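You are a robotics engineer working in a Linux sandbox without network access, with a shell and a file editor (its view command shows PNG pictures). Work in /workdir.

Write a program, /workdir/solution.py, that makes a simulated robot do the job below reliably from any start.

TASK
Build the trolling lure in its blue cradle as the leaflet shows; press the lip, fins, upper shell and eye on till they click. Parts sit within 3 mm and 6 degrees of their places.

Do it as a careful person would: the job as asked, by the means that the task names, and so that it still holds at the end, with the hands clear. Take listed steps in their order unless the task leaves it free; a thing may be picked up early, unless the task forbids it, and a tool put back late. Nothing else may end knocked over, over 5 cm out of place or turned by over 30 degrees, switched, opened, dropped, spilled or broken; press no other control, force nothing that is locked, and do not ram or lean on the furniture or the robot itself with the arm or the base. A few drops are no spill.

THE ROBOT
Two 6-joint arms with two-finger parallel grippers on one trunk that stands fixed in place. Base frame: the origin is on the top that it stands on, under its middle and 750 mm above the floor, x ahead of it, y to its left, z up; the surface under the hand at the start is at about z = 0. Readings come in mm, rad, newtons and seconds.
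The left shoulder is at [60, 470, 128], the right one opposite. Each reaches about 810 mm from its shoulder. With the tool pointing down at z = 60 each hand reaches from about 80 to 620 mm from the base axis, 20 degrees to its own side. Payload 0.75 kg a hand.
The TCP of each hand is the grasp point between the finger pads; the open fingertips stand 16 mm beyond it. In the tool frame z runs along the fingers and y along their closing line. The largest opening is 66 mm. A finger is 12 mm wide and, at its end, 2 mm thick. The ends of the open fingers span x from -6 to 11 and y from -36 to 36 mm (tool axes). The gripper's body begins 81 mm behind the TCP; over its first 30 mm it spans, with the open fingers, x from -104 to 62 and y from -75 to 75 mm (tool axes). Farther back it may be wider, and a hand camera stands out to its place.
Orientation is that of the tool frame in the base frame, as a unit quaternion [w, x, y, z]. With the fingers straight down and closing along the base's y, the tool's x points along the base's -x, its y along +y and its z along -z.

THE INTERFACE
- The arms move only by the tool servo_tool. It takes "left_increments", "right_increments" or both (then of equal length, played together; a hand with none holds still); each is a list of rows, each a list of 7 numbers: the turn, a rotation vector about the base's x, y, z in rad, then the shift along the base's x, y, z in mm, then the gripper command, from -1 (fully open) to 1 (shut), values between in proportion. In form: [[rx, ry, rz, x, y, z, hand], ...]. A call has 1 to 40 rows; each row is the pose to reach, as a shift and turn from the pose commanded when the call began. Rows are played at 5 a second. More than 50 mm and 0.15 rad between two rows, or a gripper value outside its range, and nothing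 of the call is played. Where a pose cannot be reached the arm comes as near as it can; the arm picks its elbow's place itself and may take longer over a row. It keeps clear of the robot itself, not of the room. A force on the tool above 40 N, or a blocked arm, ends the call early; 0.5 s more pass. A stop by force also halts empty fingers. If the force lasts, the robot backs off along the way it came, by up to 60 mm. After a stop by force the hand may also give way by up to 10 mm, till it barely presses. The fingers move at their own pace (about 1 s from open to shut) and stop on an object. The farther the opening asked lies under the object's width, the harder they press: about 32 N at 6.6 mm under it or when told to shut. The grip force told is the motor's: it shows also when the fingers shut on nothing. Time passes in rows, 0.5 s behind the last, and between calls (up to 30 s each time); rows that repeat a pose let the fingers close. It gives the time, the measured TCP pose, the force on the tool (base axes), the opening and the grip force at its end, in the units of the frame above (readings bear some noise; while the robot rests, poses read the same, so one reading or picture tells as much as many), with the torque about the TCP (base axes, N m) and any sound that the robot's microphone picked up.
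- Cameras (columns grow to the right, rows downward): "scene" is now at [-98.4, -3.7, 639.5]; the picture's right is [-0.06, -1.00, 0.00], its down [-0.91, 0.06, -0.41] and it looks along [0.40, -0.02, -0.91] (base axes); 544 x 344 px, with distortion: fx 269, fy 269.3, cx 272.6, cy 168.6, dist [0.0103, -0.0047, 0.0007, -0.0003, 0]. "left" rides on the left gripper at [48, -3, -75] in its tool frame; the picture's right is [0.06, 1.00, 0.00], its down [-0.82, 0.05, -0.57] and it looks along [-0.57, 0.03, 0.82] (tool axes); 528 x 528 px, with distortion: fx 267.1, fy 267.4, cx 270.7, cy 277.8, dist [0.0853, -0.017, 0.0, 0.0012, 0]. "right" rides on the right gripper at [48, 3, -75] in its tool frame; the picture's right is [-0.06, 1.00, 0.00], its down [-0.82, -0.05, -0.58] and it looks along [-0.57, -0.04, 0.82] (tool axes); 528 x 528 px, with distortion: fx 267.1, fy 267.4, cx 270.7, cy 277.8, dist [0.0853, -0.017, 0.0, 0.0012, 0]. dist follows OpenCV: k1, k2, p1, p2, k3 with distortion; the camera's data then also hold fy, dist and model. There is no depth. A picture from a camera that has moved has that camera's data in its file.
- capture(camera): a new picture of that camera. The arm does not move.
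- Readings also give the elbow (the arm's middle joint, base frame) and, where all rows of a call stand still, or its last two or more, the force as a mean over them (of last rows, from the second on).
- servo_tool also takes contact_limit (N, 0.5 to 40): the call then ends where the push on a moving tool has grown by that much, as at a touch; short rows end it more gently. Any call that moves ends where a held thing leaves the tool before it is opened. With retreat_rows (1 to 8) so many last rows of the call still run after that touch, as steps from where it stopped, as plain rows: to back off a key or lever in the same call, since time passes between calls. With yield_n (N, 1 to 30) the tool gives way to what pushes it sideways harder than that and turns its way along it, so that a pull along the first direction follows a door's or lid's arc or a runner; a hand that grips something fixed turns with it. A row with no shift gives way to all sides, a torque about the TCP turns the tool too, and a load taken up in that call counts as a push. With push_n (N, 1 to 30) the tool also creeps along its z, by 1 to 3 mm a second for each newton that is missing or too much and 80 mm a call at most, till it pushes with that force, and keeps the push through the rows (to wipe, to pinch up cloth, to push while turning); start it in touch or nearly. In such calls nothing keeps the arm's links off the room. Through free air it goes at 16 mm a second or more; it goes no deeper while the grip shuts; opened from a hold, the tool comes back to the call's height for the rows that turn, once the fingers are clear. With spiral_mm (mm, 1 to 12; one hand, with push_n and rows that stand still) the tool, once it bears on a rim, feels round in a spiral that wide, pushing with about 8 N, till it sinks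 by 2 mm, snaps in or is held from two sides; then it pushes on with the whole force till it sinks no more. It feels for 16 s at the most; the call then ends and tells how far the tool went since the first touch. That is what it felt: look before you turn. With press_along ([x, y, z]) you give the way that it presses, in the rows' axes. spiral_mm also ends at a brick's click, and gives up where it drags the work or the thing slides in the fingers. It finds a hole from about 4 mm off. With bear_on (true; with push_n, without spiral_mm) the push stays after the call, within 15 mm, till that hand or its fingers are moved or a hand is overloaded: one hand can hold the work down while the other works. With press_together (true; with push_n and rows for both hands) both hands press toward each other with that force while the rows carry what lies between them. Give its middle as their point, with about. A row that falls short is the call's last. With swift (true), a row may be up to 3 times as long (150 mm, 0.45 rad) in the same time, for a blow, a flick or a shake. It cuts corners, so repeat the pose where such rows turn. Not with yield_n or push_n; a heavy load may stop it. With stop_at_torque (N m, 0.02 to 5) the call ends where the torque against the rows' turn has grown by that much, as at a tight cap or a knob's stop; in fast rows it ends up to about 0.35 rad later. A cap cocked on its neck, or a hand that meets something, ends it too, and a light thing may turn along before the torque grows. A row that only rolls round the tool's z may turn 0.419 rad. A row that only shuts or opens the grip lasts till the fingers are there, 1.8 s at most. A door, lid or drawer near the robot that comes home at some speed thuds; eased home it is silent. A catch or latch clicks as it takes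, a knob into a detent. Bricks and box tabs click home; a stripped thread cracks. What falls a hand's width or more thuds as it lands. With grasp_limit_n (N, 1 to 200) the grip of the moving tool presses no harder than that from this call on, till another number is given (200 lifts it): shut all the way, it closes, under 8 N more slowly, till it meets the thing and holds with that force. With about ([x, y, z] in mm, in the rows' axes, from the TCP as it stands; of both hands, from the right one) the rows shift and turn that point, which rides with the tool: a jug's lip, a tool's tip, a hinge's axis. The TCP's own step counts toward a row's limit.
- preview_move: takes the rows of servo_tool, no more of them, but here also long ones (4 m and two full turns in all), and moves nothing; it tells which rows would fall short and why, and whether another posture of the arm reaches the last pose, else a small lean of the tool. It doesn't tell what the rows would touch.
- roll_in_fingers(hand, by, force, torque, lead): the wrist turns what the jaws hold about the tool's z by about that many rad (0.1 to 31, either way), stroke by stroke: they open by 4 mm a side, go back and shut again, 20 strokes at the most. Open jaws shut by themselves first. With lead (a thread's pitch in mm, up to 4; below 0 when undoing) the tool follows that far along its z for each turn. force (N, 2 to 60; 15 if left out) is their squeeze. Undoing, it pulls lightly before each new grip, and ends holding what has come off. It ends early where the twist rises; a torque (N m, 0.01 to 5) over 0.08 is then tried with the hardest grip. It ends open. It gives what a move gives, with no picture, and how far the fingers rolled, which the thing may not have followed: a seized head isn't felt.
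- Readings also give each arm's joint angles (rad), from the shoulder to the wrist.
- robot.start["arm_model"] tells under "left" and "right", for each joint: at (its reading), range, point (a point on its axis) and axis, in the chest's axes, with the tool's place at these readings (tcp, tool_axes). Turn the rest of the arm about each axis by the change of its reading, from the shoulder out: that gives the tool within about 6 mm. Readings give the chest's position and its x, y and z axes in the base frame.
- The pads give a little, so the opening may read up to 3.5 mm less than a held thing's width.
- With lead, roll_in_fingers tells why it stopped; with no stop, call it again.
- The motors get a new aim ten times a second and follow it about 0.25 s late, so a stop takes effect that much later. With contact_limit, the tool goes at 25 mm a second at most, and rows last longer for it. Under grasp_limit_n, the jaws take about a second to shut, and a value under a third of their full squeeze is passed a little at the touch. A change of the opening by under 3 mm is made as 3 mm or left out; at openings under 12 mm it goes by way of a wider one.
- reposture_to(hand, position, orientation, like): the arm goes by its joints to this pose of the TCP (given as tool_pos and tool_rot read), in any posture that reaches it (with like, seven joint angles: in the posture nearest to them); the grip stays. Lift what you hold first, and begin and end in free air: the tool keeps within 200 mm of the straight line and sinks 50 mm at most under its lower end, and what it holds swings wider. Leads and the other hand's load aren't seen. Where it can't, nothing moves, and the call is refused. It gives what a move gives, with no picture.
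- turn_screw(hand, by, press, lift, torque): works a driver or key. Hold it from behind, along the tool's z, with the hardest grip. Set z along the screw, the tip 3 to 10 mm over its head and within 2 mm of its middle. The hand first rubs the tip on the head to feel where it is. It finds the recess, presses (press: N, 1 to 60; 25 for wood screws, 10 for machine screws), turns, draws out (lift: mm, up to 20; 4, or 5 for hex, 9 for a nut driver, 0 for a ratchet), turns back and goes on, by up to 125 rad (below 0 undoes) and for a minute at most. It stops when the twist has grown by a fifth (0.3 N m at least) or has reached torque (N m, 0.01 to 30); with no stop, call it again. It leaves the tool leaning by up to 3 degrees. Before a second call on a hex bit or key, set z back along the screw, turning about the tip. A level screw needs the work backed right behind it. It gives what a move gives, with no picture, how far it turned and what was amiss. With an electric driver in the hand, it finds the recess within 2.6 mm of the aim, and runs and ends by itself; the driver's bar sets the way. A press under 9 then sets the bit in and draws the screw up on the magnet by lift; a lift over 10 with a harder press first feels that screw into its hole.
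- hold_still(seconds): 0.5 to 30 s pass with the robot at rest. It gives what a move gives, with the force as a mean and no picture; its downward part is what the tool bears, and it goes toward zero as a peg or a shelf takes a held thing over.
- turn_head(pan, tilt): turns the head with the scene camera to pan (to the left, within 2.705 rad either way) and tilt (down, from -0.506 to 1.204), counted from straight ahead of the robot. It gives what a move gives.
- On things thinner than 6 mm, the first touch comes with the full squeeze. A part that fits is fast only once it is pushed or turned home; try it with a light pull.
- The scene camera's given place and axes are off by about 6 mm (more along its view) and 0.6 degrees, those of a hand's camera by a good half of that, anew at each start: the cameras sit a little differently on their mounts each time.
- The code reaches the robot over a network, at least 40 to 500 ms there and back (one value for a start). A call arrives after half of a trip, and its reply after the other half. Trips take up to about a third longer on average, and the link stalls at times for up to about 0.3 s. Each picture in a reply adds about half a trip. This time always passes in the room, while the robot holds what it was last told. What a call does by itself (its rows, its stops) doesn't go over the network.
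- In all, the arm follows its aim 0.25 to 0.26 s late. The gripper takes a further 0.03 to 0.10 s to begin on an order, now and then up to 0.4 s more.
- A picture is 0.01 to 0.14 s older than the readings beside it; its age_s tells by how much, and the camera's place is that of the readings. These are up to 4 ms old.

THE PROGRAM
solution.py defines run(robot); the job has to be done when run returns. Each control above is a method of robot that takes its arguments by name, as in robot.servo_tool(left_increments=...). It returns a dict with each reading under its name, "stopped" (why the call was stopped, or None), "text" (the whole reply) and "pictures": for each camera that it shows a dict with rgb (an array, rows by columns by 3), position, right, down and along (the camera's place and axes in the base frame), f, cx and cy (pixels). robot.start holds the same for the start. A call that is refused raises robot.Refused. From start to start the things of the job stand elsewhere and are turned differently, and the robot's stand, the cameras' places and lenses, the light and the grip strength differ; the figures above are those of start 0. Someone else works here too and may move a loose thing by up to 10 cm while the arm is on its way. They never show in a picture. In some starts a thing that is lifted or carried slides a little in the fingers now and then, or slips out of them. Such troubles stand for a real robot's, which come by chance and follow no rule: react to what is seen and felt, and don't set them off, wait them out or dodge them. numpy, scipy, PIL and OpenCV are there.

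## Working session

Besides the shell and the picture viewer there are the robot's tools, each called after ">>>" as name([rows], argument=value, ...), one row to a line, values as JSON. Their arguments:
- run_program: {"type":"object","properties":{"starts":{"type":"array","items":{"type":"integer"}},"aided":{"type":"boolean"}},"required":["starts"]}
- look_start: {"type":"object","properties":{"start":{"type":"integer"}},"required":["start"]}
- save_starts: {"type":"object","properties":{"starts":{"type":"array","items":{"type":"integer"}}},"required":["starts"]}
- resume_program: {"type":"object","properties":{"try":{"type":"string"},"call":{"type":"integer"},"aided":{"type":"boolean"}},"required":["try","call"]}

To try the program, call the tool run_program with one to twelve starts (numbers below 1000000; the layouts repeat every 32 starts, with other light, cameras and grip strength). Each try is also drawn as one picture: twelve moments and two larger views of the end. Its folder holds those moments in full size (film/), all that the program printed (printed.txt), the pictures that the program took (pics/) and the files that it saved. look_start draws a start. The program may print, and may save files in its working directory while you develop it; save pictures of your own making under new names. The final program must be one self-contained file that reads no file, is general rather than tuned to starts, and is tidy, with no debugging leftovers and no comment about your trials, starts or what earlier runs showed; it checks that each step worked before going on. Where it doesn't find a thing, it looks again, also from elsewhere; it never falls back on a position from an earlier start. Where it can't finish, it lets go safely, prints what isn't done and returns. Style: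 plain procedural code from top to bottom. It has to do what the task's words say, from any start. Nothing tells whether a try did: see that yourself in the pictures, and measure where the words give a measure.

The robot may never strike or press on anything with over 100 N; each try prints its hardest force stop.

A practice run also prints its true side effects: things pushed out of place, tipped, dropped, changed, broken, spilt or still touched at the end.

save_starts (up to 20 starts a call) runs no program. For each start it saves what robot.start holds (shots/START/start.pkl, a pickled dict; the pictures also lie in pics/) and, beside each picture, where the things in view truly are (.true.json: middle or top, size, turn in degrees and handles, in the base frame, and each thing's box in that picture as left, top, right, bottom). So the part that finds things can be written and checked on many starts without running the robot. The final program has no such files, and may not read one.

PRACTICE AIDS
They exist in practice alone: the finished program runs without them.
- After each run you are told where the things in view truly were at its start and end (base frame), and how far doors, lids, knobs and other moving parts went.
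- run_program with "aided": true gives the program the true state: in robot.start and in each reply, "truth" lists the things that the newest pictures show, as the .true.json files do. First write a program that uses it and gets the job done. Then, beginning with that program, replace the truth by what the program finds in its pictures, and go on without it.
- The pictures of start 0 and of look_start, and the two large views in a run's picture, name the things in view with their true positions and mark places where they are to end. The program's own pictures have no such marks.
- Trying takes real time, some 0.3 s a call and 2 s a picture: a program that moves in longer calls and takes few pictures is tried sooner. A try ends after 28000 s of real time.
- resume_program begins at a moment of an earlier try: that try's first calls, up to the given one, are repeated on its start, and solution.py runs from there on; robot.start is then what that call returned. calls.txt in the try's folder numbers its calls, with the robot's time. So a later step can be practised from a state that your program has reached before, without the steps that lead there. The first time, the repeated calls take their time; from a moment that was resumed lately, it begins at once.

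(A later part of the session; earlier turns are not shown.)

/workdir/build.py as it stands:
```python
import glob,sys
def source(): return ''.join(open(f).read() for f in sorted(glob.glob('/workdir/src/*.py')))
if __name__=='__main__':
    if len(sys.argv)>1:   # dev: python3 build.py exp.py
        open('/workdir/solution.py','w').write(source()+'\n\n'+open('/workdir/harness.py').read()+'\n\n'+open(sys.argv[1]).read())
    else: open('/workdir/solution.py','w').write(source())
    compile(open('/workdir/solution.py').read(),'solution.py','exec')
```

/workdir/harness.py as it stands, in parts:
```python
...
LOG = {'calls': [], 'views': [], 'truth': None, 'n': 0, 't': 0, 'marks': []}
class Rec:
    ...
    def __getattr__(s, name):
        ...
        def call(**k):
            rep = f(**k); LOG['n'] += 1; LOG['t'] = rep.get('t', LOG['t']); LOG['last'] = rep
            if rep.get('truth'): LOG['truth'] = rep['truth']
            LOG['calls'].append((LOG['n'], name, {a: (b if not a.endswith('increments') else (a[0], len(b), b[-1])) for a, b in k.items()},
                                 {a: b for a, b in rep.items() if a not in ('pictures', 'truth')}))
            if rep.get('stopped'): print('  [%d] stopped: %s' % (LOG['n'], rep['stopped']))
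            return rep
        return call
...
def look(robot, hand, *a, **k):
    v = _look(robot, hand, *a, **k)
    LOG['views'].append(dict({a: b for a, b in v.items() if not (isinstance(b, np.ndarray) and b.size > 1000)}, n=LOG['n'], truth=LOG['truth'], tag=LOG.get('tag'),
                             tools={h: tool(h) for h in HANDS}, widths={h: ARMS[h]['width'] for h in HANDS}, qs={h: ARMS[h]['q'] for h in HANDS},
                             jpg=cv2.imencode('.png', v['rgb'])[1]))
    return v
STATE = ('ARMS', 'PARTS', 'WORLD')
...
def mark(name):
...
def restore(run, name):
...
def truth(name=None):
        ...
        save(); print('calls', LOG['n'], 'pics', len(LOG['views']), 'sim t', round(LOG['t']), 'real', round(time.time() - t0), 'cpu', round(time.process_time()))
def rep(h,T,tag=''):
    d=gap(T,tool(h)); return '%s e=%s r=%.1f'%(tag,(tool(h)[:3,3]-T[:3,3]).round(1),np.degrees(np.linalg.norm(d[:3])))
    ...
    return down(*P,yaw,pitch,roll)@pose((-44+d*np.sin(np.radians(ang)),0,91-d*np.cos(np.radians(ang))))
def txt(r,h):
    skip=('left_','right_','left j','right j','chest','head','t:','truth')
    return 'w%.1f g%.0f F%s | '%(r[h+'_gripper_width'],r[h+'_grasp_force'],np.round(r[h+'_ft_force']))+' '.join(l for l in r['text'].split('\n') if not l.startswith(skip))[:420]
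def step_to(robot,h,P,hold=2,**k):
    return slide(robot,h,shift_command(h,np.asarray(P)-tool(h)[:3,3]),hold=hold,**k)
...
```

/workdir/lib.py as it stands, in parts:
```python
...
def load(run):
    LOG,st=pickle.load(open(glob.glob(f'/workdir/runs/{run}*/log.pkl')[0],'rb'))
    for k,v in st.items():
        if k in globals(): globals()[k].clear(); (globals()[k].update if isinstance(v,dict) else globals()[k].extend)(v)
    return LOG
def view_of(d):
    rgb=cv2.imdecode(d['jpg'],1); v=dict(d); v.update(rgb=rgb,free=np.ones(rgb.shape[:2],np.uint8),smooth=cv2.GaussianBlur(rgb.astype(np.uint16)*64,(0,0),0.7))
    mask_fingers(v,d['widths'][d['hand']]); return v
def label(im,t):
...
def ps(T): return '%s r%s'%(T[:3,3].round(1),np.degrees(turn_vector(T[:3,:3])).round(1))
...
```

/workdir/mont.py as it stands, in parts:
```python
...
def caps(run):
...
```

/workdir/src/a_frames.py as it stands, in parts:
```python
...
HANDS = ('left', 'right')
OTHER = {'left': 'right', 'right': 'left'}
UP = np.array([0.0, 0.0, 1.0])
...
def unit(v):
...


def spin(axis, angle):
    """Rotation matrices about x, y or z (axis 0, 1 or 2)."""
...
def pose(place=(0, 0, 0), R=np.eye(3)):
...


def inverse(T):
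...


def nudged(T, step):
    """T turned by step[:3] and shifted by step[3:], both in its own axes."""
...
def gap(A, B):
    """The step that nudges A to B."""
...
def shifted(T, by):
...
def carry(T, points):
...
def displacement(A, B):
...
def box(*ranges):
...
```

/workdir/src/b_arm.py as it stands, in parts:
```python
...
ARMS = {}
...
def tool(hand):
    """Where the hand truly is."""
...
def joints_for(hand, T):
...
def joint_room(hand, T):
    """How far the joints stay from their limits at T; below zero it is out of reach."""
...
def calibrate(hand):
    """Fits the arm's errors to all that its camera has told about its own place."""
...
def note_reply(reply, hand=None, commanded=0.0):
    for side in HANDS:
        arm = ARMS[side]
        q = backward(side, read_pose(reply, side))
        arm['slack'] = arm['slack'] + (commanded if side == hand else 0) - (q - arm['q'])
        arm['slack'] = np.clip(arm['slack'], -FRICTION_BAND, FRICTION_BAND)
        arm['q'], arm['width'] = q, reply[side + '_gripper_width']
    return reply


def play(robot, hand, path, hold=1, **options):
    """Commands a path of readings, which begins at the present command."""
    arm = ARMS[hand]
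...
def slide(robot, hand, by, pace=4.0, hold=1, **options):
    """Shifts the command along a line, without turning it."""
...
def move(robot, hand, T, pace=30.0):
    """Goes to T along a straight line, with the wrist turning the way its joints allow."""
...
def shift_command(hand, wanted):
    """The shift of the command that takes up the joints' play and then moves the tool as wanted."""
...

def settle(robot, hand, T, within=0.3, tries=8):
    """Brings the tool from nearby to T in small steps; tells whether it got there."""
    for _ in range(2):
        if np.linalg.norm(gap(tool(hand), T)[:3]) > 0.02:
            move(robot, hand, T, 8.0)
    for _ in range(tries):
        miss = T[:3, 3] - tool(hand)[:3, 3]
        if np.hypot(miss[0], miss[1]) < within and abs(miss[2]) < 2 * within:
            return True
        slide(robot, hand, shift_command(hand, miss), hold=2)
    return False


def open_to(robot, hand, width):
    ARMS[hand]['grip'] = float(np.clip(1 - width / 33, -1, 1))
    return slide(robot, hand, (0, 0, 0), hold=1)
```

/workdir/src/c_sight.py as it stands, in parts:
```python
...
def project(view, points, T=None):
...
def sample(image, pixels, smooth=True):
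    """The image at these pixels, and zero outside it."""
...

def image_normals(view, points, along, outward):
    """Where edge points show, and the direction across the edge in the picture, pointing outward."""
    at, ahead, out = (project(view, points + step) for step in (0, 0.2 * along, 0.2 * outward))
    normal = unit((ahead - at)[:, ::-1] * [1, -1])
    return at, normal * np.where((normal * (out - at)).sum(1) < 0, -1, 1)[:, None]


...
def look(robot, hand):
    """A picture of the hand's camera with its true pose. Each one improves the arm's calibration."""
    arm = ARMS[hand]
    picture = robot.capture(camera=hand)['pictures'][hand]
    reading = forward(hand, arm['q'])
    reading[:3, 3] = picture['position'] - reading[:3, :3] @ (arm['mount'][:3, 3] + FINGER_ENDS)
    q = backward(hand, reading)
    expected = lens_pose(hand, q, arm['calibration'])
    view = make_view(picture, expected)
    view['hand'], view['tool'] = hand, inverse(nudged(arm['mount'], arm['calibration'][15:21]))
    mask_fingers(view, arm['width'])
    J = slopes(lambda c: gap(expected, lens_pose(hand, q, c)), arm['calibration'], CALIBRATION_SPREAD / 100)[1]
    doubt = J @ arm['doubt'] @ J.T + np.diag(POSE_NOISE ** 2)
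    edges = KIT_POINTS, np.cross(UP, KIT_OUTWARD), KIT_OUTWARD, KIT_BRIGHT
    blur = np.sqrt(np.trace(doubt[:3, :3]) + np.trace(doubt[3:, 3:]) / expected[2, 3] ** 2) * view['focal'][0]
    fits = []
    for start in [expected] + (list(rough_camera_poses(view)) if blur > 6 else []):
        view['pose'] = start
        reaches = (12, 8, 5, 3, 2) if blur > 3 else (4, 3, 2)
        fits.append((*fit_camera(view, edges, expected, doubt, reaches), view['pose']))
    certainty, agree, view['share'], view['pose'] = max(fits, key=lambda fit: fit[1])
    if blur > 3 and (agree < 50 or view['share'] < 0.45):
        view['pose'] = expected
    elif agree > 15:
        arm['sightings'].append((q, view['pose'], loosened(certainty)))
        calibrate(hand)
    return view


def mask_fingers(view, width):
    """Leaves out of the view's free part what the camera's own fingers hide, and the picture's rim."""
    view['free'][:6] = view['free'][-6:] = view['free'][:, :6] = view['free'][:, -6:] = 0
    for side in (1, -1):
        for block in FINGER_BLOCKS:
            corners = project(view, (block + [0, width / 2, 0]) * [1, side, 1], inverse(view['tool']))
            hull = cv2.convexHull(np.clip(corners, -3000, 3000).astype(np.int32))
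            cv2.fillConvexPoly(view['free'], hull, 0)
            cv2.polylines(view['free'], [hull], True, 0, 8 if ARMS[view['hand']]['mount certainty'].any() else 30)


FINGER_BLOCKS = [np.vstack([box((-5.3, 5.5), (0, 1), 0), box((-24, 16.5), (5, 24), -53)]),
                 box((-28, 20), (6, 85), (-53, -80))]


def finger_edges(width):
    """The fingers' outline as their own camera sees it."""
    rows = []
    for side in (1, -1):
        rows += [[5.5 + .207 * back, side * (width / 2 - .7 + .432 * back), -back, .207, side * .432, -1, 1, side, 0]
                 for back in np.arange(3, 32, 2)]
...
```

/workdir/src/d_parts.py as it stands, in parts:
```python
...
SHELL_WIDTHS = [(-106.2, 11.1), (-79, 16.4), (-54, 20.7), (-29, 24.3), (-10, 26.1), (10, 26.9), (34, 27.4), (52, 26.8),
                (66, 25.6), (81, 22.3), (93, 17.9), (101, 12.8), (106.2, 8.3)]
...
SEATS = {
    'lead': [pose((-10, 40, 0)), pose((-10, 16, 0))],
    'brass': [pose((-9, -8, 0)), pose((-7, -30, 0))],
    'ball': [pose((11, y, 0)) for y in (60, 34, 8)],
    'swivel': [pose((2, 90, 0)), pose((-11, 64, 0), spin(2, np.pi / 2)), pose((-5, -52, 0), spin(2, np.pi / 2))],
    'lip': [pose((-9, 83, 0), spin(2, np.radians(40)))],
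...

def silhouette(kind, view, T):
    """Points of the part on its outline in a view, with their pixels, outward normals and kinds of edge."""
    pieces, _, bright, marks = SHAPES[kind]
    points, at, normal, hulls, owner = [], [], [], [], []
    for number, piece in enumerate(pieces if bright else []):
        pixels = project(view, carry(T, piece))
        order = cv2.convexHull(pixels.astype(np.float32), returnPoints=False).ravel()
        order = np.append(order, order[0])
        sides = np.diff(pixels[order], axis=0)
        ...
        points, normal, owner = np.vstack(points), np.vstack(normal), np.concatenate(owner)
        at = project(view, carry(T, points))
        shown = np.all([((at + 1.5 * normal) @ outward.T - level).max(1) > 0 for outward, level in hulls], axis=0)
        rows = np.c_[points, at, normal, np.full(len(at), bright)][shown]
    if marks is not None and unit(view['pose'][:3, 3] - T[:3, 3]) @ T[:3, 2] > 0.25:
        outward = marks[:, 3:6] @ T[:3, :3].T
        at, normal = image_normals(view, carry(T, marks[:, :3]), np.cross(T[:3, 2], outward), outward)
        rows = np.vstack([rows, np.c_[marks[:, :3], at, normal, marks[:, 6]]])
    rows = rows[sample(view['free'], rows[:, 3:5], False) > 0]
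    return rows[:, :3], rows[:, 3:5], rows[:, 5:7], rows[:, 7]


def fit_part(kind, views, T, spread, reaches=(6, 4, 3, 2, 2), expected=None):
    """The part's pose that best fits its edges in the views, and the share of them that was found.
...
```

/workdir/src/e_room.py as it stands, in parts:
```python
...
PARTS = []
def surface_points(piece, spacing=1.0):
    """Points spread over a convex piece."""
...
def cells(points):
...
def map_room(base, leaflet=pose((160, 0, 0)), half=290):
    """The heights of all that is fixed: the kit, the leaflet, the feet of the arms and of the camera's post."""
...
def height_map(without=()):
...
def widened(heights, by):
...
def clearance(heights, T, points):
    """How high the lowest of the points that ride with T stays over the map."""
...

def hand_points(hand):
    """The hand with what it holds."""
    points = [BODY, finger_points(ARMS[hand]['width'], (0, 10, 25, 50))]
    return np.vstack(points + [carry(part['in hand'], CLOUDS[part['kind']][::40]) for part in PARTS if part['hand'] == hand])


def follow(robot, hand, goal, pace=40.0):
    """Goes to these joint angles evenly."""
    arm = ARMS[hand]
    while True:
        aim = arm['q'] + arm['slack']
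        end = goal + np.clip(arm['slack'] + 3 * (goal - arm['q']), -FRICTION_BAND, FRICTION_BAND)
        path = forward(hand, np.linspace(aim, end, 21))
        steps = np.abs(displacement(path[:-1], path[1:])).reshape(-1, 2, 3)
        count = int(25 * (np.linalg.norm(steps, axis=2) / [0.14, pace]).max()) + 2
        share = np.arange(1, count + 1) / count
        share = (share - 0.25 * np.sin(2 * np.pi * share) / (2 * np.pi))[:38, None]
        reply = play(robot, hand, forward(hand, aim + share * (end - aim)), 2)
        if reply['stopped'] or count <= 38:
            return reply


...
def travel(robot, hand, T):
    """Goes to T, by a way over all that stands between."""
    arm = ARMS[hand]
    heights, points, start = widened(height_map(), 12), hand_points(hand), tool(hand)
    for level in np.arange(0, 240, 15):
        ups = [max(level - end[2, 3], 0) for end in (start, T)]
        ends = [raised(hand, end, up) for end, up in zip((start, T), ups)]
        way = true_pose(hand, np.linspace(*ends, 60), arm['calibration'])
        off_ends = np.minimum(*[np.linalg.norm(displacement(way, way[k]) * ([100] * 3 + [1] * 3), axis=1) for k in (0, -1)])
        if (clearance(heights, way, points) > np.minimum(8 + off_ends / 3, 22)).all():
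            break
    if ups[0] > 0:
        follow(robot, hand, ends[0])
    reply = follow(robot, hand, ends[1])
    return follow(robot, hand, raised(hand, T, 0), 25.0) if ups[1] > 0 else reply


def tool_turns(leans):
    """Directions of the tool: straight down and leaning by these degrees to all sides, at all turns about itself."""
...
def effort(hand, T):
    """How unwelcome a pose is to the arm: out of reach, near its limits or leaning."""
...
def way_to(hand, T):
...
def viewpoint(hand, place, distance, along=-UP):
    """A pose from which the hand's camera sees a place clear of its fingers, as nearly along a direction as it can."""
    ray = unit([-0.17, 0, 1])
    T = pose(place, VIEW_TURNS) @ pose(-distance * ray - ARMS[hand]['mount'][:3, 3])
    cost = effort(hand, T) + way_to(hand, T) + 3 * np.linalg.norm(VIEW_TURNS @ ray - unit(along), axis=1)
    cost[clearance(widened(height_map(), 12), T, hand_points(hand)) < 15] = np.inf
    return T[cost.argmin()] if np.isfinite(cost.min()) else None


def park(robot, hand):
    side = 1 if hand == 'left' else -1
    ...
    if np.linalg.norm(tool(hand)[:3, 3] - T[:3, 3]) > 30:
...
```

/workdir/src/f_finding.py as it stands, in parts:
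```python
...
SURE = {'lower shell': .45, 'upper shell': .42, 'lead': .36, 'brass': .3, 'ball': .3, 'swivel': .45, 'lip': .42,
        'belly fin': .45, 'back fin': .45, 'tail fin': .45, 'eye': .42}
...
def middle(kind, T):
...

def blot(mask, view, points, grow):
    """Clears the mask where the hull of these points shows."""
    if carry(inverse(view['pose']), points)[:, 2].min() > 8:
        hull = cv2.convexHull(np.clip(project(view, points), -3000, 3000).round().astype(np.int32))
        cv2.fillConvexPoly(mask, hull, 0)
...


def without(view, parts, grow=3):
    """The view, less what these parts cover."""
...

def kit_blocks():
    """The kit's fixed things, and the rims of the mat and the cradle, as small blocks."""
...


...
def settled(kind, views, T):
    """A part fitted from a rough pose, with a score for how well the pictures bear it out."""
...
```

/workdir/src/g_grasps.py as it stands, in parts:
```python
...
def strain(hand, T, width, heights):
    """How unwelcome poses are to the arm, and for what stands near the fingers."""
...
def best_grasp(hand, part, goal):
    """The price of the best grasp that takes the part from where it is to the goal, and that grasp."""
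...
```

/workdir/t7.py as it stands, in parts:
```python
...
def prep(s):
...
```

```bash
cd /workdir; python3 - <<'E'
import re
def sub(f,a,b,n=1):
    s=open(f).read(); assert a in s,(f,a); open(f,'w').write(s.replace(a,b,n))
# look(): mask the other hand and the known parts
sub('src/c_sight.py',"""    view['hand'], view['tool'] = hand, inverse(nudged(arm['mount'], arm['calibration'][15:21]))
    mask_fingers(view, arm['width'])
""","""    view['hand'], view['tool'] = hand, inverse(nudged(arm['mount'], arm['calibration'][15:21]))
    mask_fingers(view, arm['width'])
    for block in hand_blocks(ARMS[OTHER[hand]]['width']):
        blot(view['free'], view, carry(tool(OTHER[hand]), block), 5)
    free, view = view['free'], without(view, PARTS, 7)
""")
sub('src/c_sight.py',"""        calibrate(hand)
    return view

""","""        calibrate(hand)
    return dict(view, free=free)

""")
sub('src/c_sight.py',"""                 box((-28, 20), (6, 85), (-53, -80))]
""","""                 box((-28, 20), (6, 85), (-53, -80))]
BODY_BLOCKS = [box((-35, 30), (-75, 75), (-97, -130)), box((-108, -35), (-52, 52), (-97, -135)),
               box((30, 62), (-25, 25), (-82, -120)), box((-45, 45), (-45, 45), (-130, -220))]


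def hand_blocks(width):
    return [(block + [0, width / 2, 0]) * [1, side, 1] for block in FINGER_BLOCKS for side in (1, -1)] + BODY_BLOCKS
""")
sub('src/c_sight.py',"""    for side in (1, -1):
        for block in FINGER_BLOCKS:
            corners = project(view, (block + [0, width / 2, 0]) * [1, side, 1], inverse(view['tool']))
            hull = cv2.convexHull(np.clip(corners, -3000, 3000).astype(np.int32))
            cv2.fillConvexPoly(view['free'], hull, 0)
            cv2.polylines(view['free'], [hull], True, 0, 8 if ARMS[view['hand']]['mount certainty'].any() else 30)
""","""    for block in hand_blocks(width)[:4]:
        blot(view['free'], dict(view, pose=inverse(view['tool'])), block,
             6 if ARMS[view['hand']]['mount certainty'].any() else 30)
""")
s=open('src/f_finding.py').read()
a=s.index('def blot('); b=s.index('def kit_blocks')
blk=s[a:b]; open('src/f_finding.py','w').write(s[:a]+s[b:])
blk=blk.replace("    if carry(inverse(view['pose']), points)[:, 2].min() > 8:\n","    points = points[carry(inverse(view['pose']), points)[:, 2] > 0]\n    if len(points) > 2:\n")
sub('src/c_sight.py','def image_normals(',blk+'def image_normals(')
# silhouette: what the lure hides
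sub('src/d_parts.py',"""    rows = rows[sample(view['free'], rows[:, 3:5], False) > 0]
""","""    rows = rows[sample(view['free'], rows[:, 3:5], False) > 0]
    if 'face' in view:
        rows = rows[~under_face(view, carry(T, rows[:, :3]))]
""")
sub('src/d_parts.py',"""def silhouette(""",'''def under_face(view, points):
    """Which points the lower shell's face hides."""
    eye, points = carry(inverse(view['face']), view['pose'][None, :3, 3]), carry(inverse(view['face']), points)
    x, y, _ = (points + (eye - points) * (points[:, 2] / (points[:, 2] - eye[:, 2]))[:, None]).T
    return (points[:, 2] < 0.5) & (np.abs(x) < np.interp(y, *np.transpose(SHELL_WIDTHS), left=0, right=0))


def silhouette(''')
# held parts ride with the hand
sub('src/b_arm.py',"""        arm['q'], arm['width'] = q, reply[side + '_gripper_width']
    return reply
""","""        arm['q'], arm['width'] = q, reply[side + '_gripper_width']
    for part in PARTS:
        if part['hand']:
            part['pose'] = tool(part['hand']) @ part['in hand']
    return reply
""")
s=open('src/b_arm.py').read()
a=s.index('def settle('); b=s.index('def open_to')
s=s[:a]+'''def step_to(robot, hand, place, point=(0, 0, 0)):
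    """One careful step that brings a point of the tool's frame to a place nearby."""
    return slide(robot, hand, shift_command(hand, place - (tool(hand) @ pose(point))[:3, 3]), hold=2)


def settle(robot, hand, T, point=(0, 0, 0), within=0.3, angle=0.02):
    """Brings the tool from nearby to T, most exactly at one point of it; tells whether it got there."""
    for _ in range(3):
        if np.linalg.norm(gap(tool(hand), T)[:3]) > angle:
            move(robot, hand, T, 8.0)
    place = (T @ pose(point))[:3, 3]
    for _ in range(8):
        miss = place - (tool(hand) @ pose(point))[:3, 3]
        if np.hypot(miss[0], miss[1]) < within and abs(miss[2]) < 2 * within:
            return True
        step_to(robot, hand, place, point)
    return False


'''+s[b:]
s=s.replace("np.clip(1 - width / 33, -1, 1))\n    return slide(robot, hand, (0, 0, 0), hold=1)","np.clip(1 - width / 33, -1, 1))\n    return slide(robot, hand, (0, 0, 0), hold=2)")
open('src/b_arm.py','w').write(s)
# travel: keep off the other hand
sub('src/e_room.py',"""def follow(""",'''def arm_cloud(hand, T):
    """Points all over the hand and along the forearm, with the tool at T."""
    q = joints_for(hand, T)
    arm = ARMS[hand]
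    elbow = arm['shoulder'] + arm['links'][0] * (spin(2, q[0]) @ spin(1, q[1]))[:, 2]
    forearm = np.linspace(carry(arm['base'], elbow[None])[0], T[:3, 3] - 180 * T[:3, 2], 16)
    return np.vstack([carry(T, surface_points(block, 10)) for block in hand_blocks(arm['width'])]
                     + [(forearm[:, None] + box(*[(-25, 25)] * 3)).reshape(-1, 3)])


def distance_to(cloud, points):
    return cKDTree(cloud).query(points, distance_upper_bound=100)[0]


def follow(''')
sub('src/e_room.py','''    heights, points, start = widened(height_map(), 12), hand_points(hand), tool(hand)
''','''    heights, points, start = widened(height_map(held_parts()), 12), hand_points(hand), tool(hand)
''')
sub('src/e_room.py',"""    if ups[0] > 0:
        follow""","""    other = arm_cloud(OTHER[hand], tool(OTHER[hand]))
    if any(distance_to(other, arm_cloud(hand, on)).min() < 30 for on in [*way[6::6], way[-1], T]):
        park(robot, OTHER[hand])
    if ups[0] > 0:
        follow""")
sub('src/e_room.py',"def hand_points(","def held_parts():\n    return [part for part in PARTS if part['hand']]\n\n\ndef hand_points(")
sub('src/e_room.py',"widened(height_map(), 12), T, hand_points","widened(height_map(held_parts()), 12), T, hand_points")
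sub('src/e_room.py',"def park(",'''WATCH_TURNS = tool_turns((15, 30, 45, 60))


def watch(robot, hand, place):
    """Brings a hand to where its camera sees from the side what the other one does at a place."""
    other = tool(OTHER[hand])
    cloud, heights = arm_cloud(OTHER[hand], other), widened(height_map(held_parts()), 12)
    T = np.vstack([pose(place, WATCH_TURNS) @ pose(-distance * unit([ahead, 0, 1]) - ARMS[hand]['mount'][:3, 3])
                   for distance in (150, 180, 220) for ahead in (0.1, -0.25)] + [[tool(hand)]])
    T = T[(joint_room(hand, T) > 0.05) & (clearance(heights, T, hand_points(hand)) > 12)]
    lens = T @ ARMS[hand]['mount']
    distance, toward = np.linalg.norm(place - lens[:, :3, 3], axis=1), unit(place - lens[:, :3, 3])
    seen = carry(inverse(lens), place[None])[:, 0]
    crossing = np.abs(toward @ unit(place - (other @ ARMS[OTHER[hand]]['mount'])[:3, 3]))
    cost = (distance / 50 + 5 * crossing ** 2 + 4 * np.abs(toward[:, 2] + 0.62) + 0.4 * way_to(hand, T)
            + 9 * ((np.abs(seen[:, 0] / seen[:, 2]) > 0.6) | (np.abs(seen[:, 1] / seen[:, 2] + 0.55) > 0.33)))
    line = place - toward[:, None] * np.arange(25, 150, 8)[:, None]
    cost += 0.5 * np.maximum(16 - distance_to(cloud, line).min(1), 0) + 9 * (line[..., 2] < heights[cells(line)]).any(1)
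    cost[distance_to(cloud, carry(T, hand_points(hand))).min(1) < 45] = np.inf
    cost[-1] -= 1.0
    if np.linalg.norm(gap(T[cost.argmin()], tool(hand))) > 0.01 and np.isfinite(cost.min()):
        travel(robot, hand, T[cost.argmin()])


def park(''')
E
cat > src/h_handling.py <<'E'


# ---------------------------------------------------------------- taking a part

def lure():
    return next(part for part in PARTS if part['kind'] == 'lower shell')


def views_on(part, views):
    """The views, less what the other parts hide of this one."""
    shell, centre = lure(), middle(part['kind'], part['pose'])
    others = [other for other in PARTS if other is not part and other is not shell]
    if part is shell:
        return [without(view, others, 5) for view in views]
    return [dict(without(view, [other for other in others if (middle(other['kind'], other['pose']) - centre)
                                @ unit(view['pose'][:3, 3] - centre) > 2]), face=shell['pose']) for view in views]


def backed(T, by):
    return T @ pose((0, 0, -by))


def approach(robot, hand, T):
    """Brings the open fingers round a part, along their own direction."""
    settle(robot, hand, backed(T, 16), within=1.0)
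    for back in (9, 4, 0):
        step_to(robot, hand, backed(T, back)[:3, 3])
    return settle(robot, hand, T, within=0.5, angle=0.1)


def shut(robot, hand, force=200):
    ARMS[hand]['grip'] = 1.0
    return slide(robot, hand, (0, 0, 0), hold=3, grasp_limit_n=force)


def holds(hand, kind):
    return WIDTHS[kind] - 3.6 < ARMS[hand]['width'] < WIDTHS[kind] + 1.5 and ARMS[hand]['width'] > 0.6


def confirm(part, views):
    """Fits a lying part anew; tells whether it is still there."""
    found = settled(part['kind'], views_on(part, views), part['pose'])
    trace('confirm', part, found)
    if found['score'] > 0.7 * SURE[part['kind']]:
        part['pose'] = found['pose']
    return found['score'] > 0.7 * SURE[part['kind']]


def take(robot, hand, part, goal):
    """Looks at a part from near and picks it up; tells whether the hand has it."""
    kind = part['kind']
    T = part['pose'] @ best_grasp(hand, part, goal)[1]
    ARMS[hand]['grip'] = float(max(1 - (WIDTHS[kind] + PLAY + 3 * ('shell' in kind)) / 33, -1))
    sides = backed(T, 28) @ pose([(-45, 0, 0), (0, 45, 0), (0, -45, 0), (-25, 0, -30), (25, 0, -30), (0, 0, -40)])
    usable = (joint_room(hand, sides) > 0) & (clearance(widened(height_map(), 10), sides, hand_points(hand)) > 8)
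    views = []
    for place in (sides[usable.argmax()], backed(T, 28)):
        travel(robot, hand, place)
        views.append(look(robot, hand))
    if not confirm(part, views):
        return False
    price, grasp = best_grasp(hand, part, goal)
    if not np.isfinite(price):
        return False
    T = part['pose'] @ grasp
    if np.linalg.norm(gap(tool(hand), T)[:3]) > 0.2:
        travel(robot, hand, backed(T, 25))
    approach(robot, hand, T)
    trace('at', hand, T, price)
    in_hand = inverse(tool(hand)) @ part['pose']
    shut(robot, hand)
    in_hand[1, 3] = inverse(grasp)[1, 3]
    part.update({'hand': hand, 'in hand': in_hand, 'seat': None})
    move(robot, hand, shifted(tool(hand), 22 * UP), 6.0)
    trace('lifted', hand)
    if not holds(hand, kind):
        part['hand'] = None
    return holds(hand, kind)


# ---------------------------------------------------------------- putting a part in its place

CRADLE = pose((-72, 1.6, 44.8))


def seat_pose(kind, seat):
    return CRADLE if kind == 'lower shell' else lure()['pose'] @ SEATS[kind][seat]


def nearest_same(kind, T, goal):
    """The goal, turned as near to T as the part's symmetry allows."""
    if kind == 'ball':
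        return pose(goal[:3, 3], T[:3, :3])
    goals = goal @ SAME[kind]
    goal = goals[np.linalg.norm(gap(goals, T)[:, :3], axis=1).argmin()]
    return nudged(goal, gap(goal, T) * [0, 0, len(goals) > 2, 0, 0, 0])


def see_lure(views):
    """Fits the lure anew, and moves the parts that sit in it along."""
    shell = lure()
    top = next((part for part in PARTS if part['kind'] == 'upper shell' and part['seat'] is not None), shell)
    T, share = fit_part(top['kind'], views_on(top, views), top['pose'], [.01, .04, .01, 1.5, 1.5, 1], (5, 3, 2, 2))
    trace('lure', T, share)
    change = T @ inverse(top['pose'])
    for part in PARTS:
        if part['seat'] is not None and share > 0.3:
            part['pose'] = change @ part['pose']
    return share


def see_held(part, views):
    """Fits a held part anew; tells the share of its edges that was found."""
    T = tool(part['hand'])
    axes = np.kron(np.eye(2), T[:3, :3])
    spread = axes @ np.diag(np.square([.05, .12, .05, 2, .6, 2])) @ axes.T
    fitted, share = fit_part(part['kind'], views_on(part, views), part['pose'], spread, (6, 4, 3, 2, 2))
    trace('held', inverse(T) @ fitted, part['in hand'], share)
    if share > 0.2:
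        part['pose'], part['in hand'] = fitted, inverse(T) @ fitted
    return share


def hover_pose(part, seat, height):
    """The tool's pose with the held part this high over its seat."""
    goal = nearest_same(part['kind'], part['pose'], seat_pose(part['kind'], seat))
    return shifted(goal, height * seat_pose(part['kind'], seat)[:3, 2]) @ inverse(part['in hand'])


def bring(robot, part, seat):
    """Carries the held part over its seat and lines it up there; tells whether that went well."""
    hand, kind = part['hand'], part['kind']
    goal = seat_pose(kind, seat)
    poses = shifted(goal, RELEASE[kind] * UP) @ SAME[kind] @ inverse(part['in hand'])
    prices = strain(hand, poses, WIDTHS[kind], height_map([part])) + 0.1 * way_to(hand, poses)
    travel(robot, hand, shifted(poses[np.argmin(np.minimum(prices, 50 + effort(hand, poses)))], (ENTRY[kind] + 16) * UP))
    watch(robot, OTHER[hand], goal[:3, 3] + 8 * UP)
    for over in (7, 2.5, 2.5, 2.5):
        if not holds(hand, kind):
            return False
        views = [look(robot, side) for side in HANDS]
        if kind != 'lower shell':
            see_lure(views)
        see_held(part, views)
        T = hover_pose(part, seat, ENTRY[kind] + over)
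        miss = displacement(part['pose'], T @ part['in hand'])
        trace('miss', miss)
        if over < 5 and np.hypot(*miss[3:5]) < 0.6 and abs(miss[5]) < 1.5 and np.linalg.norm(miss[:3]) < 0.04:
            break
        settle(robot, hand, T, part['in hand'][:3, 3], 0.3 if over < 5 else 0.6, 0.008 if 'shell' in kind else 0.025)
    return True


def lower(robot, part, seat):
    """Lowers the held part into its seat; tells how high over it the part comes to rest."""
    hand, kind = part['hand'], part['kind']
    goal, point = seat_pose(kind, seat), part['in hand'][:3, 3]
    for height in (ENTRY[kind] + 0.3, ENTRY[kind] - 2):
        step_to(robot, hand, goal[:3, 3] + height * goal[:3, 2], point)
        trace('low', gap(goal, part['pose']))
    for _ in range(4):
        height = gap(goal, part['pose'])[5]
        if height < RELEASE[kind] + 0.7:
            break
        slide(robot, hand, shift_command(hand, -min(height - RELEASE[kind], 6) * goal[:3, 2]), hold=2)
        trace('low', gap(goal, part['pose']))
    return gap(goal, part['pose'])[5]


def let_go(robot, hand):
    """Opens the fingers a little and draws them off."""
    for part in PARTS:
        if part['hand'] == hand:
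            part['hand'] = None
    open_to(robot, hand, ARMS[hand]['width'] + PLAY)
    move(robot, hand, backed(tool(hand), 26), 6.0)


def check_seat(robot, part, seat):
    """How a part that was let go lies against its seat."""
    kind = part['kind']
    views = [look(robot, side) for side in HANDS]
    part['pose'] = nearest_same(kind, part['pose'], seat_pose(kind, seat))
    if kind != 'lower shell':
        see_lure(views)
    goal = nearest_same(kind, part['pose'], seat_pose(kind, seat))
    part['pose'], share = fit_part(kind, views_on(part, views), goal, [.1] * 3 + [2, 2, 4])
    part['seat'] = seat
    trace('seat', displacement(goal, part['pose']), share)
    return share
E
python3 - <<'E'
s=open('/workdir/harness.py').read()
s=s.replace(""",
                             jpg=cv2.imencode('.png', v['rgb'])[1]))""",""",
                             parts=[dict(p) for p in PARTS]))""")
a=s.index('def rep('); b=s.index('def txt(')
s=s[:a]+s[b:]
a=s.index('def step_to'); b=s.index('def ps(')
s=s[:a]+s[b:]
s+='''
def fmt(x):
    if isinstance(x, dict): return '%s@%s s%.2f' % (x['kind'], middle(x['kind'], x['pose']).round(1), x['score'])
    if isinstance(x, np.ndarray) and x.shape == (4, 4): return ps(x)
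    if isinstance(x, np.ndarray) and x.shape == (6,): return '%s r%s' % (x[3:].round(1), np.degrees(x[:3]).round(1))
    if isinstance(x, float): return '%.2f' % x
    return str(x)
def trace(what, *a):
    if what == 'at': a = (a[0], gap(a[1], tool(a[0])), 'lean %d' % np.degrees(np.arccos(-a[1][2, 2])), a[2])
    if what == 'lifted': a = (ARMS[a[0]]['width'],)
    if what == 'held': a = (displacement(a[1], a[0]), a[2])
    line = '%d %s %s' % (LOG['n'], what, ' '.join(fmt(x) for x in a))
    open('trace.txt', 'a').write(' '.join(line.split()) + '\\n')
def true_at(kind, c):
    t = [t for t in truth() if KIND.get(t['name']) == kind]
    return min(t, key=lambda t: np.linalg.norm(t['centre'] - c)) if t else None
KIND={'lower lure shell':'lower shell','upper lure shell':'upper shell','lead ballast weight':'lead','brass ballast weight':'brass','rattle ball':'ball','hook swivel':'swivel','diving lip':'lip','tail fin':'tail fin','back fin':'back fin','belly fin':'belly fin','lure eye':'eye'}
'''
s=s.replace("LOG['last'] = rep\n","LOG['last'] = rep\n            extra = {a: b for a, b in rep.items() if not a.startswith(('left', 'right', 'chest', 'head', 'text', 'truth', 'pictures', 'taken')) and a != 't' and b is not None}\n            if extra: trace('reply', name, extra)\n").replace("            if rep.get('stopped'): print('  [%d] stopped: %s' % (LOG['n'], rep['stopped']))\n","")
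open('/workdir/harness.py','w').write(s)
s=open('/workdir/lib.py').read()
s=s.replace("    return LOG\n","    for d in LOG['views']: d['dir']=glob.glob(f'/workdir/runs/{run}*/')[0]\n    return LOG\n")
s=s.replace("rgb=cv2.imdecode(d['jpg'],1); v=dict(d)","rgb=cv2.imdecode(d['jpg'],1) if 'jpg' in d else np.ascontiguousarray(cv2.imread(d['dir']+'pics/%03d_%s.png'%(d['n']+1,d['hand']))[:,:,::-1]); v=dict(d)")
s=s.replace("    mask_fingers(v,d['widths'][d['hand']]); return v","    mask_fingers(v,d['widths'][d['hand']]); o=OTHER[d['hand']]\n    for b in hand_blocks(d['widths'][o]): blot(v['free'],v,carry(d['tools'][o],b),5)\n    return v")
s+="\ndef trace(*a): pass\n"
open('/workdir/lib.py','w').write(s)
E
ls runs/017_start35/pics | sed -n 7,14p; sed -n 4,8p runs/017_start35/calls.txt; ls runs/015_start4/pics | head; head -3 runs/015_start4/calls.txt;  grep capture runs/015_start4/calls.txt | tail -3
```

```text
005_left.json
005_left.png
008_left.json
008_left.png
011_left.json
011_left.png
014_left.json
014_left.png
4 9.1 s capture
5 12.7 s servo_tool
6 12.8 s capture
7 18.6 s servo_tool
8 18.6 s capture
122_left.json
122_left.png
130_left.json
130_left.png
139_left.json
139_left.png
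147_left.json
147_left.png
1 2.8 s servo_tool
2 5.6 s servo_tool
3 8.1 s servo_tool
103 198.3 s capture
110 227.5 s capture
117 244.1 s capture
```

```bash
cd /workdir; python3 - <<'E'
s=open('harness.py').read()
s=s.replace("parts=[dict(p) for p in PARTS]))\n","parts=[dict(p) for p in PARTS]))\n    os.makedirs('views', exist_ok=True); cv2.imwrite('views/%d.png' % LOG['n'], v['rgb'][:, :, ::-1], [cv2.IMWRITE_PNG_COMPRESSION, 1])\n")
open('harness.py','w').write(s)
s=open('lib.py').read()
s=s.replace("'pics/%03d_%s.png'%(d['n']+1,d['hand'])","'views/%d.png'%d['n']")
open('lib.py','w').write(s)
E
cp exp.py old/exp_survey.py
cat > exp.py <<'E'
def resume_survey(s):
    run=os.path.basename(glob.glob('/workdir/runs/01[67]_start%d'%s)[0]); restore(run,'cal')
    P,Lf=pickle.load(open('/workdir/v/parts%d.pkl'%s,'rb')); PARTS[:]=P
    map_room(ARMS['left']['base'],*([] if Lf is None else [Lf,216]))
    for h in HANDS: ARMS[h]['grey']=pickle.load(open('/workdir/v/grey%d.pkl'%s,'rb'))[h]
def fetch(robot,kind,seat):
    goal=seat_pose(kind,seat); LOG['tag']=(kind,seat); trace('=====',kind,seat)
    price,hand,k=min((best_grasp(h,p,goal)[0],h,k) for h in HANDS for k,p in enumerate(PARTS) if p['kind']==kind and p['seat'] is None)
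    part=PARTS[k]
    if not take(robot,hand,part,goal): print(kind,'not taken'); return None
    if not bring(robot,part,seat): print(kind,'lost'); return None
    return part
def plain(robot,kind,seat):
    part=fetch(robot,kind,seat)
    if part is None: return
    hand=part['hand']; h=lower(robot,part,seat); let_go(robot,hand); check_seat(robot,part,seat)
    t=true_at(kind,part['pose'][:3,3]); print(kind,seat,hand,'h%.1f'%h,ps(part['pose']),t['centre'],t['tilt'],'t',LOG['t'])
def experiment(robot):
    resume_survey(34)
    for kind,n in (('lower shell',1),('lead',2),('brass',1),('ball',1),('swivel',1)):
        for seat in range(n): plain(robot,kind,seat)
        mark(kind[:3])
E
cat > t18.py <<'E'
from t7 import *
for s in range(32,48):
    V,th=prep(s); pickle.dump({h:ARMS[h]['grey'] for h in HANDS},open('v/grey%d.pkl'%s,'wb'))
E
python3 t18.py; python3 build.py exp.py
```

```text
(no output)
```

>>> resume_program(try="016_start34", call=67, aided=true)

```text
start 34: the program ran to its end; ended at 577 s after 285 calls; force stops 0; side effects: none; picture: runs/018_start34/film.png
truly, at the start (base frame, mm): lower lure shell middle [318.0, 129.0, 24.0], turned -90.0 degrees; lead ballast weight middle [86.0, 285.0, 21.0], turned -32.0 degrees; lead ballast weight middle [191.0, 165.0, 21.0], turned 180.0 degrees; brass ballast weight middle [149.0, 322.0, 10.0], turned 98.0 degrees; brass ballast weight middle [131.0, 280.0, 20.0], turned -166.0 degrees; rattle ball middle [266.0, 328.0, 6.0], turned -143.0 degrees; rattle ball middle [268.0, 201.0, 16.0], turned -90.0 degrees; rattle ball middle [212.0, 100.0, 16.0], turned 168.0 degrees; hook swivel middle [240.0, 88.0, 23.0], turned -90.0 degrees; hook swivel middle [240.0, 26.0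, 23.0], turned -90.0 degrees; hook swivel middle [240.0, -36.0, 23.0], turned -90.0 degrees; diving lip middle [246.0, -133.0, 31.0], turned -130.0 degrees; tail fin middle [53.0, -229.0, 9.0], turned -10.0 degrees; back fin middle [195.0, -262.0, 24.0], turned -173.0 degrees; belly fin middle [170.0, -158.0, 14.0], turned -79.0 degrees; upper lure shell middle [318.0, -140.0, 30.0], turned -90.0 degrees
truly, at the end (base frame, mm): lower lure shell middle [146.0, 1.0, 34.0], turned -90.0 degrees; lead ballast weight middle [135.0, 18.0, 44.0], turned -31.0 degrees; lead ballast weight middle [136.0, 41.0, 44.0], turned 166.0 degrees; brass ballast weight middle [149.0, 322.0, 10.0], turned 98.0 degrees; brass ballast weight middle [137.0, -6.0, 44.0], turned -129.0 degrees; rattle ball middle [266.0, 328.0, 6.0], turned -143.0 degrees; rattle ball middle [268.0, 201.0, 16.0], turned -90.0 degrees; rattle ball middle [158.0, 62.0, 44.0], turned 173.0 degrees; hook swivel middle [240.0, 88.0, 23.0], turned -90.0 degrees; hook swivel middle [148.0, 103.0, 44.0], turned 90.0 degrees; hook swivel middle [240.0, -36.0, 23.0], turned -90.0 degrees; diving lip middle [246.0, -133.0, 31.0], turned -130.0 degrees; tail fin middle [53.0, -229.0, 9.0], turned -10.0 degrees; back fin middle [195.0, -262.0, 24.0], turned -173.0 degrees; belly fin middle [170.0, -158.0, 14.0], turned -79.0 degrees; upper lure shell middle [318.0, -140.0, 30.0], turned -90.0 degrees
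lower shell 0 left h1.5 [-72.1   1.1  46.4] r[-1.8  0.2 -0.2] [-72.   1.  37.] 2 t 178.8
MARK low call 108 t 179
lead 0 left h1.9 [-81.5  40.7  45.4] r[ -2.9  -1.6 -15.8] [-82.  41.  45.] 2 t 253.3
lead 1 left h1.5 [-81.7  18.1  44.4] r[-0.  -0.6 -0.4] [-82.  18.  44.] 0 t 333.5
MARK lea call 218 t 334
brass 0 left h1.2 [-81.8  -6.4  44.4] r[ 1.2  2.6 63.9] [-81.  -6.  44.] 0 t 422.6
MARK bra call 265 t 423
ball 0 left h4.0 [-60.6  62.6  44.4] r[1.6 0.1 4.6] [-60.  62.  44.] 15 t 513.1
MARK bal call 314 t 513
swivel 0 left h3.0 [-69.5  91.3  44. ] r[0.9 0.2 2. ] [-70. 103.  44.] 0 t 576.7
MARK swi call 352 t 577
calls 352 pics 64 sim t 577 real 590 cpu 26
```

```bash
cd /workdir; cat runs/018_start34/trace.txt | cut -c1-150
```

```text
67 ===== lower shell 0
71 confirm lower shell@[100.2 129. 24.4] s0.90 lower shell@[100.2 129.1 24.1] s0.84
75 at left [-0.3 -0.2 0.2] r[-0.1 0.1 0.1] lean 0 0.01
77 lifted 51.80
83 held [0.3 0.3 1. ] r[-4.9 0.3 0. ] 0.72
83 miss [-0.4 -0.9 -6.2] r[-0.2 5.2 -0.2]
90 held [-0. 0.2 -0.4] r[-0.1 -0.1 -0. ] 0.74
90 miss [-0.5 0.2 -5.9] r[-0.2 0. -0.2]
98 held [ 0.2 -0.3 0.2] r[ 0. 0.1 -0.1] 0.75
98 miss [ 0.2 -0.4 0.1] r[ 0.2 0.2 -0.1]
99 low [-0.4 -0.3 15. ] r[-0.6 -0.3 0.2]
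100 low [-0.6 0.3 11.2] r[-0.8 -0.3 0.3]
101 low [-0.9 0.1 4.9] r[-1.5 -0.6 0.2]
102 low [-0.7 -0.3 2.7] r[-1.7 -0.6 0. ]
103 low [-0.3 -0.4 1.6] r[-1.9 -0.6 -0.1]
104 low [-0.2 -0.5 1.5] r[-2. -0.6 -0.1]
108 seat [-0.1 -0.5 1.6] r[-1.8 0.2 -0.2] 0.79
108 ===== lead 0
114 confirm lead@[-27.3 164.9 20.1] s0.47 lead@[-26.9 165.1 20.8] s0.65
122 at left [ 0.1 -0.1 -0.1] r[ 0.2 0.8 -0.3] lean 1 0.03
124 lifted 11.40
130 lure [-72. 1.1 46.6] r[-1.8 0.1 -0.1] 0.80
130 held [ 0.8 0.1 -0.6] r[-0.6 0.2 0. ] 0.61
130 miss [ -0.7 0.6 -11.4] r[-0.4 0.2 -0. ]
138 lure [-72. 1.2 46.6] r[-1.9 0.1 -0.1] 0.80
138 held [ 0.2 -0.1 -0.2] r[1.2 0.8 0. ] 0.62
138 miss [ 0.1 0.2 -4.8] r[-2.1 -0.9 0. ]
148 lure [-71.9 1.2 46.7] r[-1.9 0.1 -0.1] 0.79
148 held [ 0.1 -0. 0.5] r[ 0.9 7.7 -0.1] 0.65
148 miss [ 0.1 -0.3 0.9] r[-7.9 1.1 -0. ]
153 lure [-72. 1.2 46.7] r[-1.8 0.1 -0.1] 0.79
153 held [-0.4 0.2 -0.7] r[-0.2 -8.3 0.1] 0.71
153 miss [ 0.1 0.2 -0.7] r[ 8.6 -1.4 0. ]
158 low [ 0.2 0.6 11.2] r[ -0.4 0.2 -15. ]
159 low [0.3 0.2 9.2] r[ -0.6 0.1 -15. ]
160 low [ 0.4 -0.6 3.2] r[ -0.9 0.1 -15. ]
161 low [ 0.4 -0.4 1.9] r[ -0.4 0.1 -15. ]
165 lure [-72. 0.9 46.6] r[-1.8 0.4 -0. ] 0.79
165 seat [ 0.4 -0.2 -0.1] r[-1.3 -1.5 -0.6] 0.49
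165 ===== lead 1
169 confirm lead@[-131.7 284.6 21.3] s0.64 lead@[-131.8 284.4 19.2] s0.35
175 at left [-0.3 -0.2 0.4] r[0.4 0.5 0.1] lean 3 0.04
177 lifted 11.50
184 lure [-72. 0.8 46.4] r[-1.9 0.4 -0.1] 0.79
184 held [ 0.2 0.2 -0.5] r[-0.7 0.1 0.1] 0.53
184 miss [ -0.7 -0.1 -10.1] r[-0.3 1.1 -0. ]
189 lure [-71.9 0.9 46.5] r[-1.9 0.5 -0.1] 0.78
189 held [-0.3 0.5 0.2] r[-0.7 4.2 -0.2] 0.50
189 miss [-0.2 0.8 -3.8] r[-4.3 2.8 -0.1]
199 lure [-72. 2.4 44.2] r[-0.9 0.5 0. ] 0.48
199 held [ 0.6 0. -1.3] r[-0.5 -2.7 0.1] 0.52
199 miss [-0.2 0.7 -3.6] r[ 3.1 -0.2 -0. ]
208 lure [-72. 2.5 44.1] r[-0.1 0.5 0.1] 0.76
208 held [ 0.6 -0.5 -0.9] r[ 1.8 -0.2 -0.1] 0.55
208 miss [ 0.5 -0.9 -0.5] r[ 0.6 -1.9 -0. ]
212 low [-0. -0.4 11.9] r[-0.1 -0. 0.4]
213 low [ 0.2 -0.3 9.4] r[-0.2 -0. 0.3]
214 low [ 0.4 -0.1 1.5] r[-0.6 -0.1 0.4]
218 lure [-71.9 2.2 44.1] r[-0.1 0.5 0. ] 0.78
218 seat [ 0.3 -0.1 0.3] r[ 0.1 -1.1 -0.9] 0.49
218 ===== brass 0
224 confirm brass@[-86.9 280.3 20. ] s0.58 brass@[-86.8 280.6 19. ] s0.69
231 at left [-0.3 -0.2 0.1] r[0.4 0.8 0.2] lean 3 0.03
233 lifted 9.40
243 lure [-71.6 1.9 44.1] r[-0.1 -0.4 -0.2] 0.77
243 held [-0.6 0. -0.4] r[ 0.1 1.2 -0. ] 0.10
243 miss [-123. -366.6 -120.3] r[-0.3 1.5 -0. ]
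251 lure [-72.2 2.1 44.3] r[ 0. -0.1 0. ] 0.74
251 held [-1.8 -0. -0.4] r[ 0.4 -5.2 0.1] 0.22
251 miss [-2.2 1.5 -5.1] r[ 1.8 4.9 -0. ]
258 lure [-72.2 2. 44.4] r[ 0. -0.1 0.1] 0.73
258 held [-0.2 0.4 -1.6] r[-0. -0.2 0.1] 0.49
258 miss [-0.4 -0.4 -1.1] r[-0.9 -0.2 -0. ]
259 low [ 0.3 -0.2 10.6] r[ 0.5 -0.2 64.3]
260 low [-0.4 -0.5 8.7] r[ 0.3 -0.1 64.2]
261 low [-0.4 -0.6 1.2] r[-0.1 -0. 64.3]
265 lure [-72.2 1.7 44.4] r[-0. -0. 0.1] 0.72
265 seat [-0.6 -0.1 0.1] r[-0.3 2.7 -0.4] 0.47
265 ===== ball 0
273 confirm ball@[ -6.6 101.8 14.5] s0.60 ball@[ -6.4 101.2 13.4] s0.43
282 at left [0.3 0.4 0.7] r[ 0.5 -0.5 0.2] lean 0 0.01
284 lifted 10.20
293 lure [-72. 2.2 44.2] r[-0.1 0.6 0.2] 0.62
293 held [-1.2 -0.1 -0.5] r[ 0.1 0.1 -0.1] 0.40
293 miss [-103.2 -299.5 -126.5] r[ 0. -0. 0.]
303 lure [-72.1 1.9 44.2] r[-0.1 0.7 -0. ] 0.66
303 held [-0.8 0.4 0.3] r[ 0.2 0.4 -0. ] 0.66
303 miss [-1. -0.6 -4.3] r[-0. -0. 0.]
308 lure [-72. 1.9 44.2] r[-0.1 0.6 0. ] 0.65
308 held [ 0.2 0.2 -0.7] r[ 0.1 -0.4 -0.1] 0.75
308 miss [-0. -0.1 -1.2] r[0. 0. 0.]
309 low [-0.3 0.6 6.1] r[ 2. -0.7 4.7]
310 low [0.7 0.1 4. ] r[ 1.6 -0.7 4.7]
314 lure [-72.1 1.6 44.2] r[-0.1 0.6 -0. ] 0.64
314 seat [0.5 1. 0.4] r[-0. 0.3 -0.1] 0.59
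314 ===== swivel 0
321 confirm swivel@[21.9 26.6 23. ] s0.71 swivel@[22.6 26.4 23.9] s0.48
326 at left [0.3 0. 0.3] r[-0.8 -1. -0.3] lean 8 1.07
328 lifted 8.50
334 lure [-72. 1.5 44.3] r[-0. 0.2 0. ] 0.82
334 held [0.5 0.2 1.2] r[ 0.7 0.6 -0.7] 0.42
334 miss [ 0.6 -1.7 -11.1] r[-0.6 -1.3 -0.5]
339 lure [-72. 1.5 44.2] r[-0. 0.2 0. ] 0.82
339 held [ 0.4 -0.2 0.3] r[ 0.5 -0.7 -0.5] 0.48
339 miss [ 0.6 -0.8 -4.2] r[-0.2 -0.5 -0.4]
346 lure [-72. 1.5 44.2] r[0. 0.4 0. ] 0.81
346 held [ 0. -0.2 0. ] r[ 0.8 -0.1 -0.5] 0.49
346 miss [ 0.1 0.2 -0.4] r[-0.2 -1.1 -0.9]
347 low [ 1. -0.1 6. ] r[-0.1 0.9 0.9]
348 low [ 0.2 -0.1 3. ] r[-0.4 0.8 0.9]
352 lure [-72. 1.5 44.2] r[0. 0.3 0. ] 0.85
352 seat [ 0.5 -0.2 -0.2] r[ 0.9 -0.1 2. ] 0.57
```

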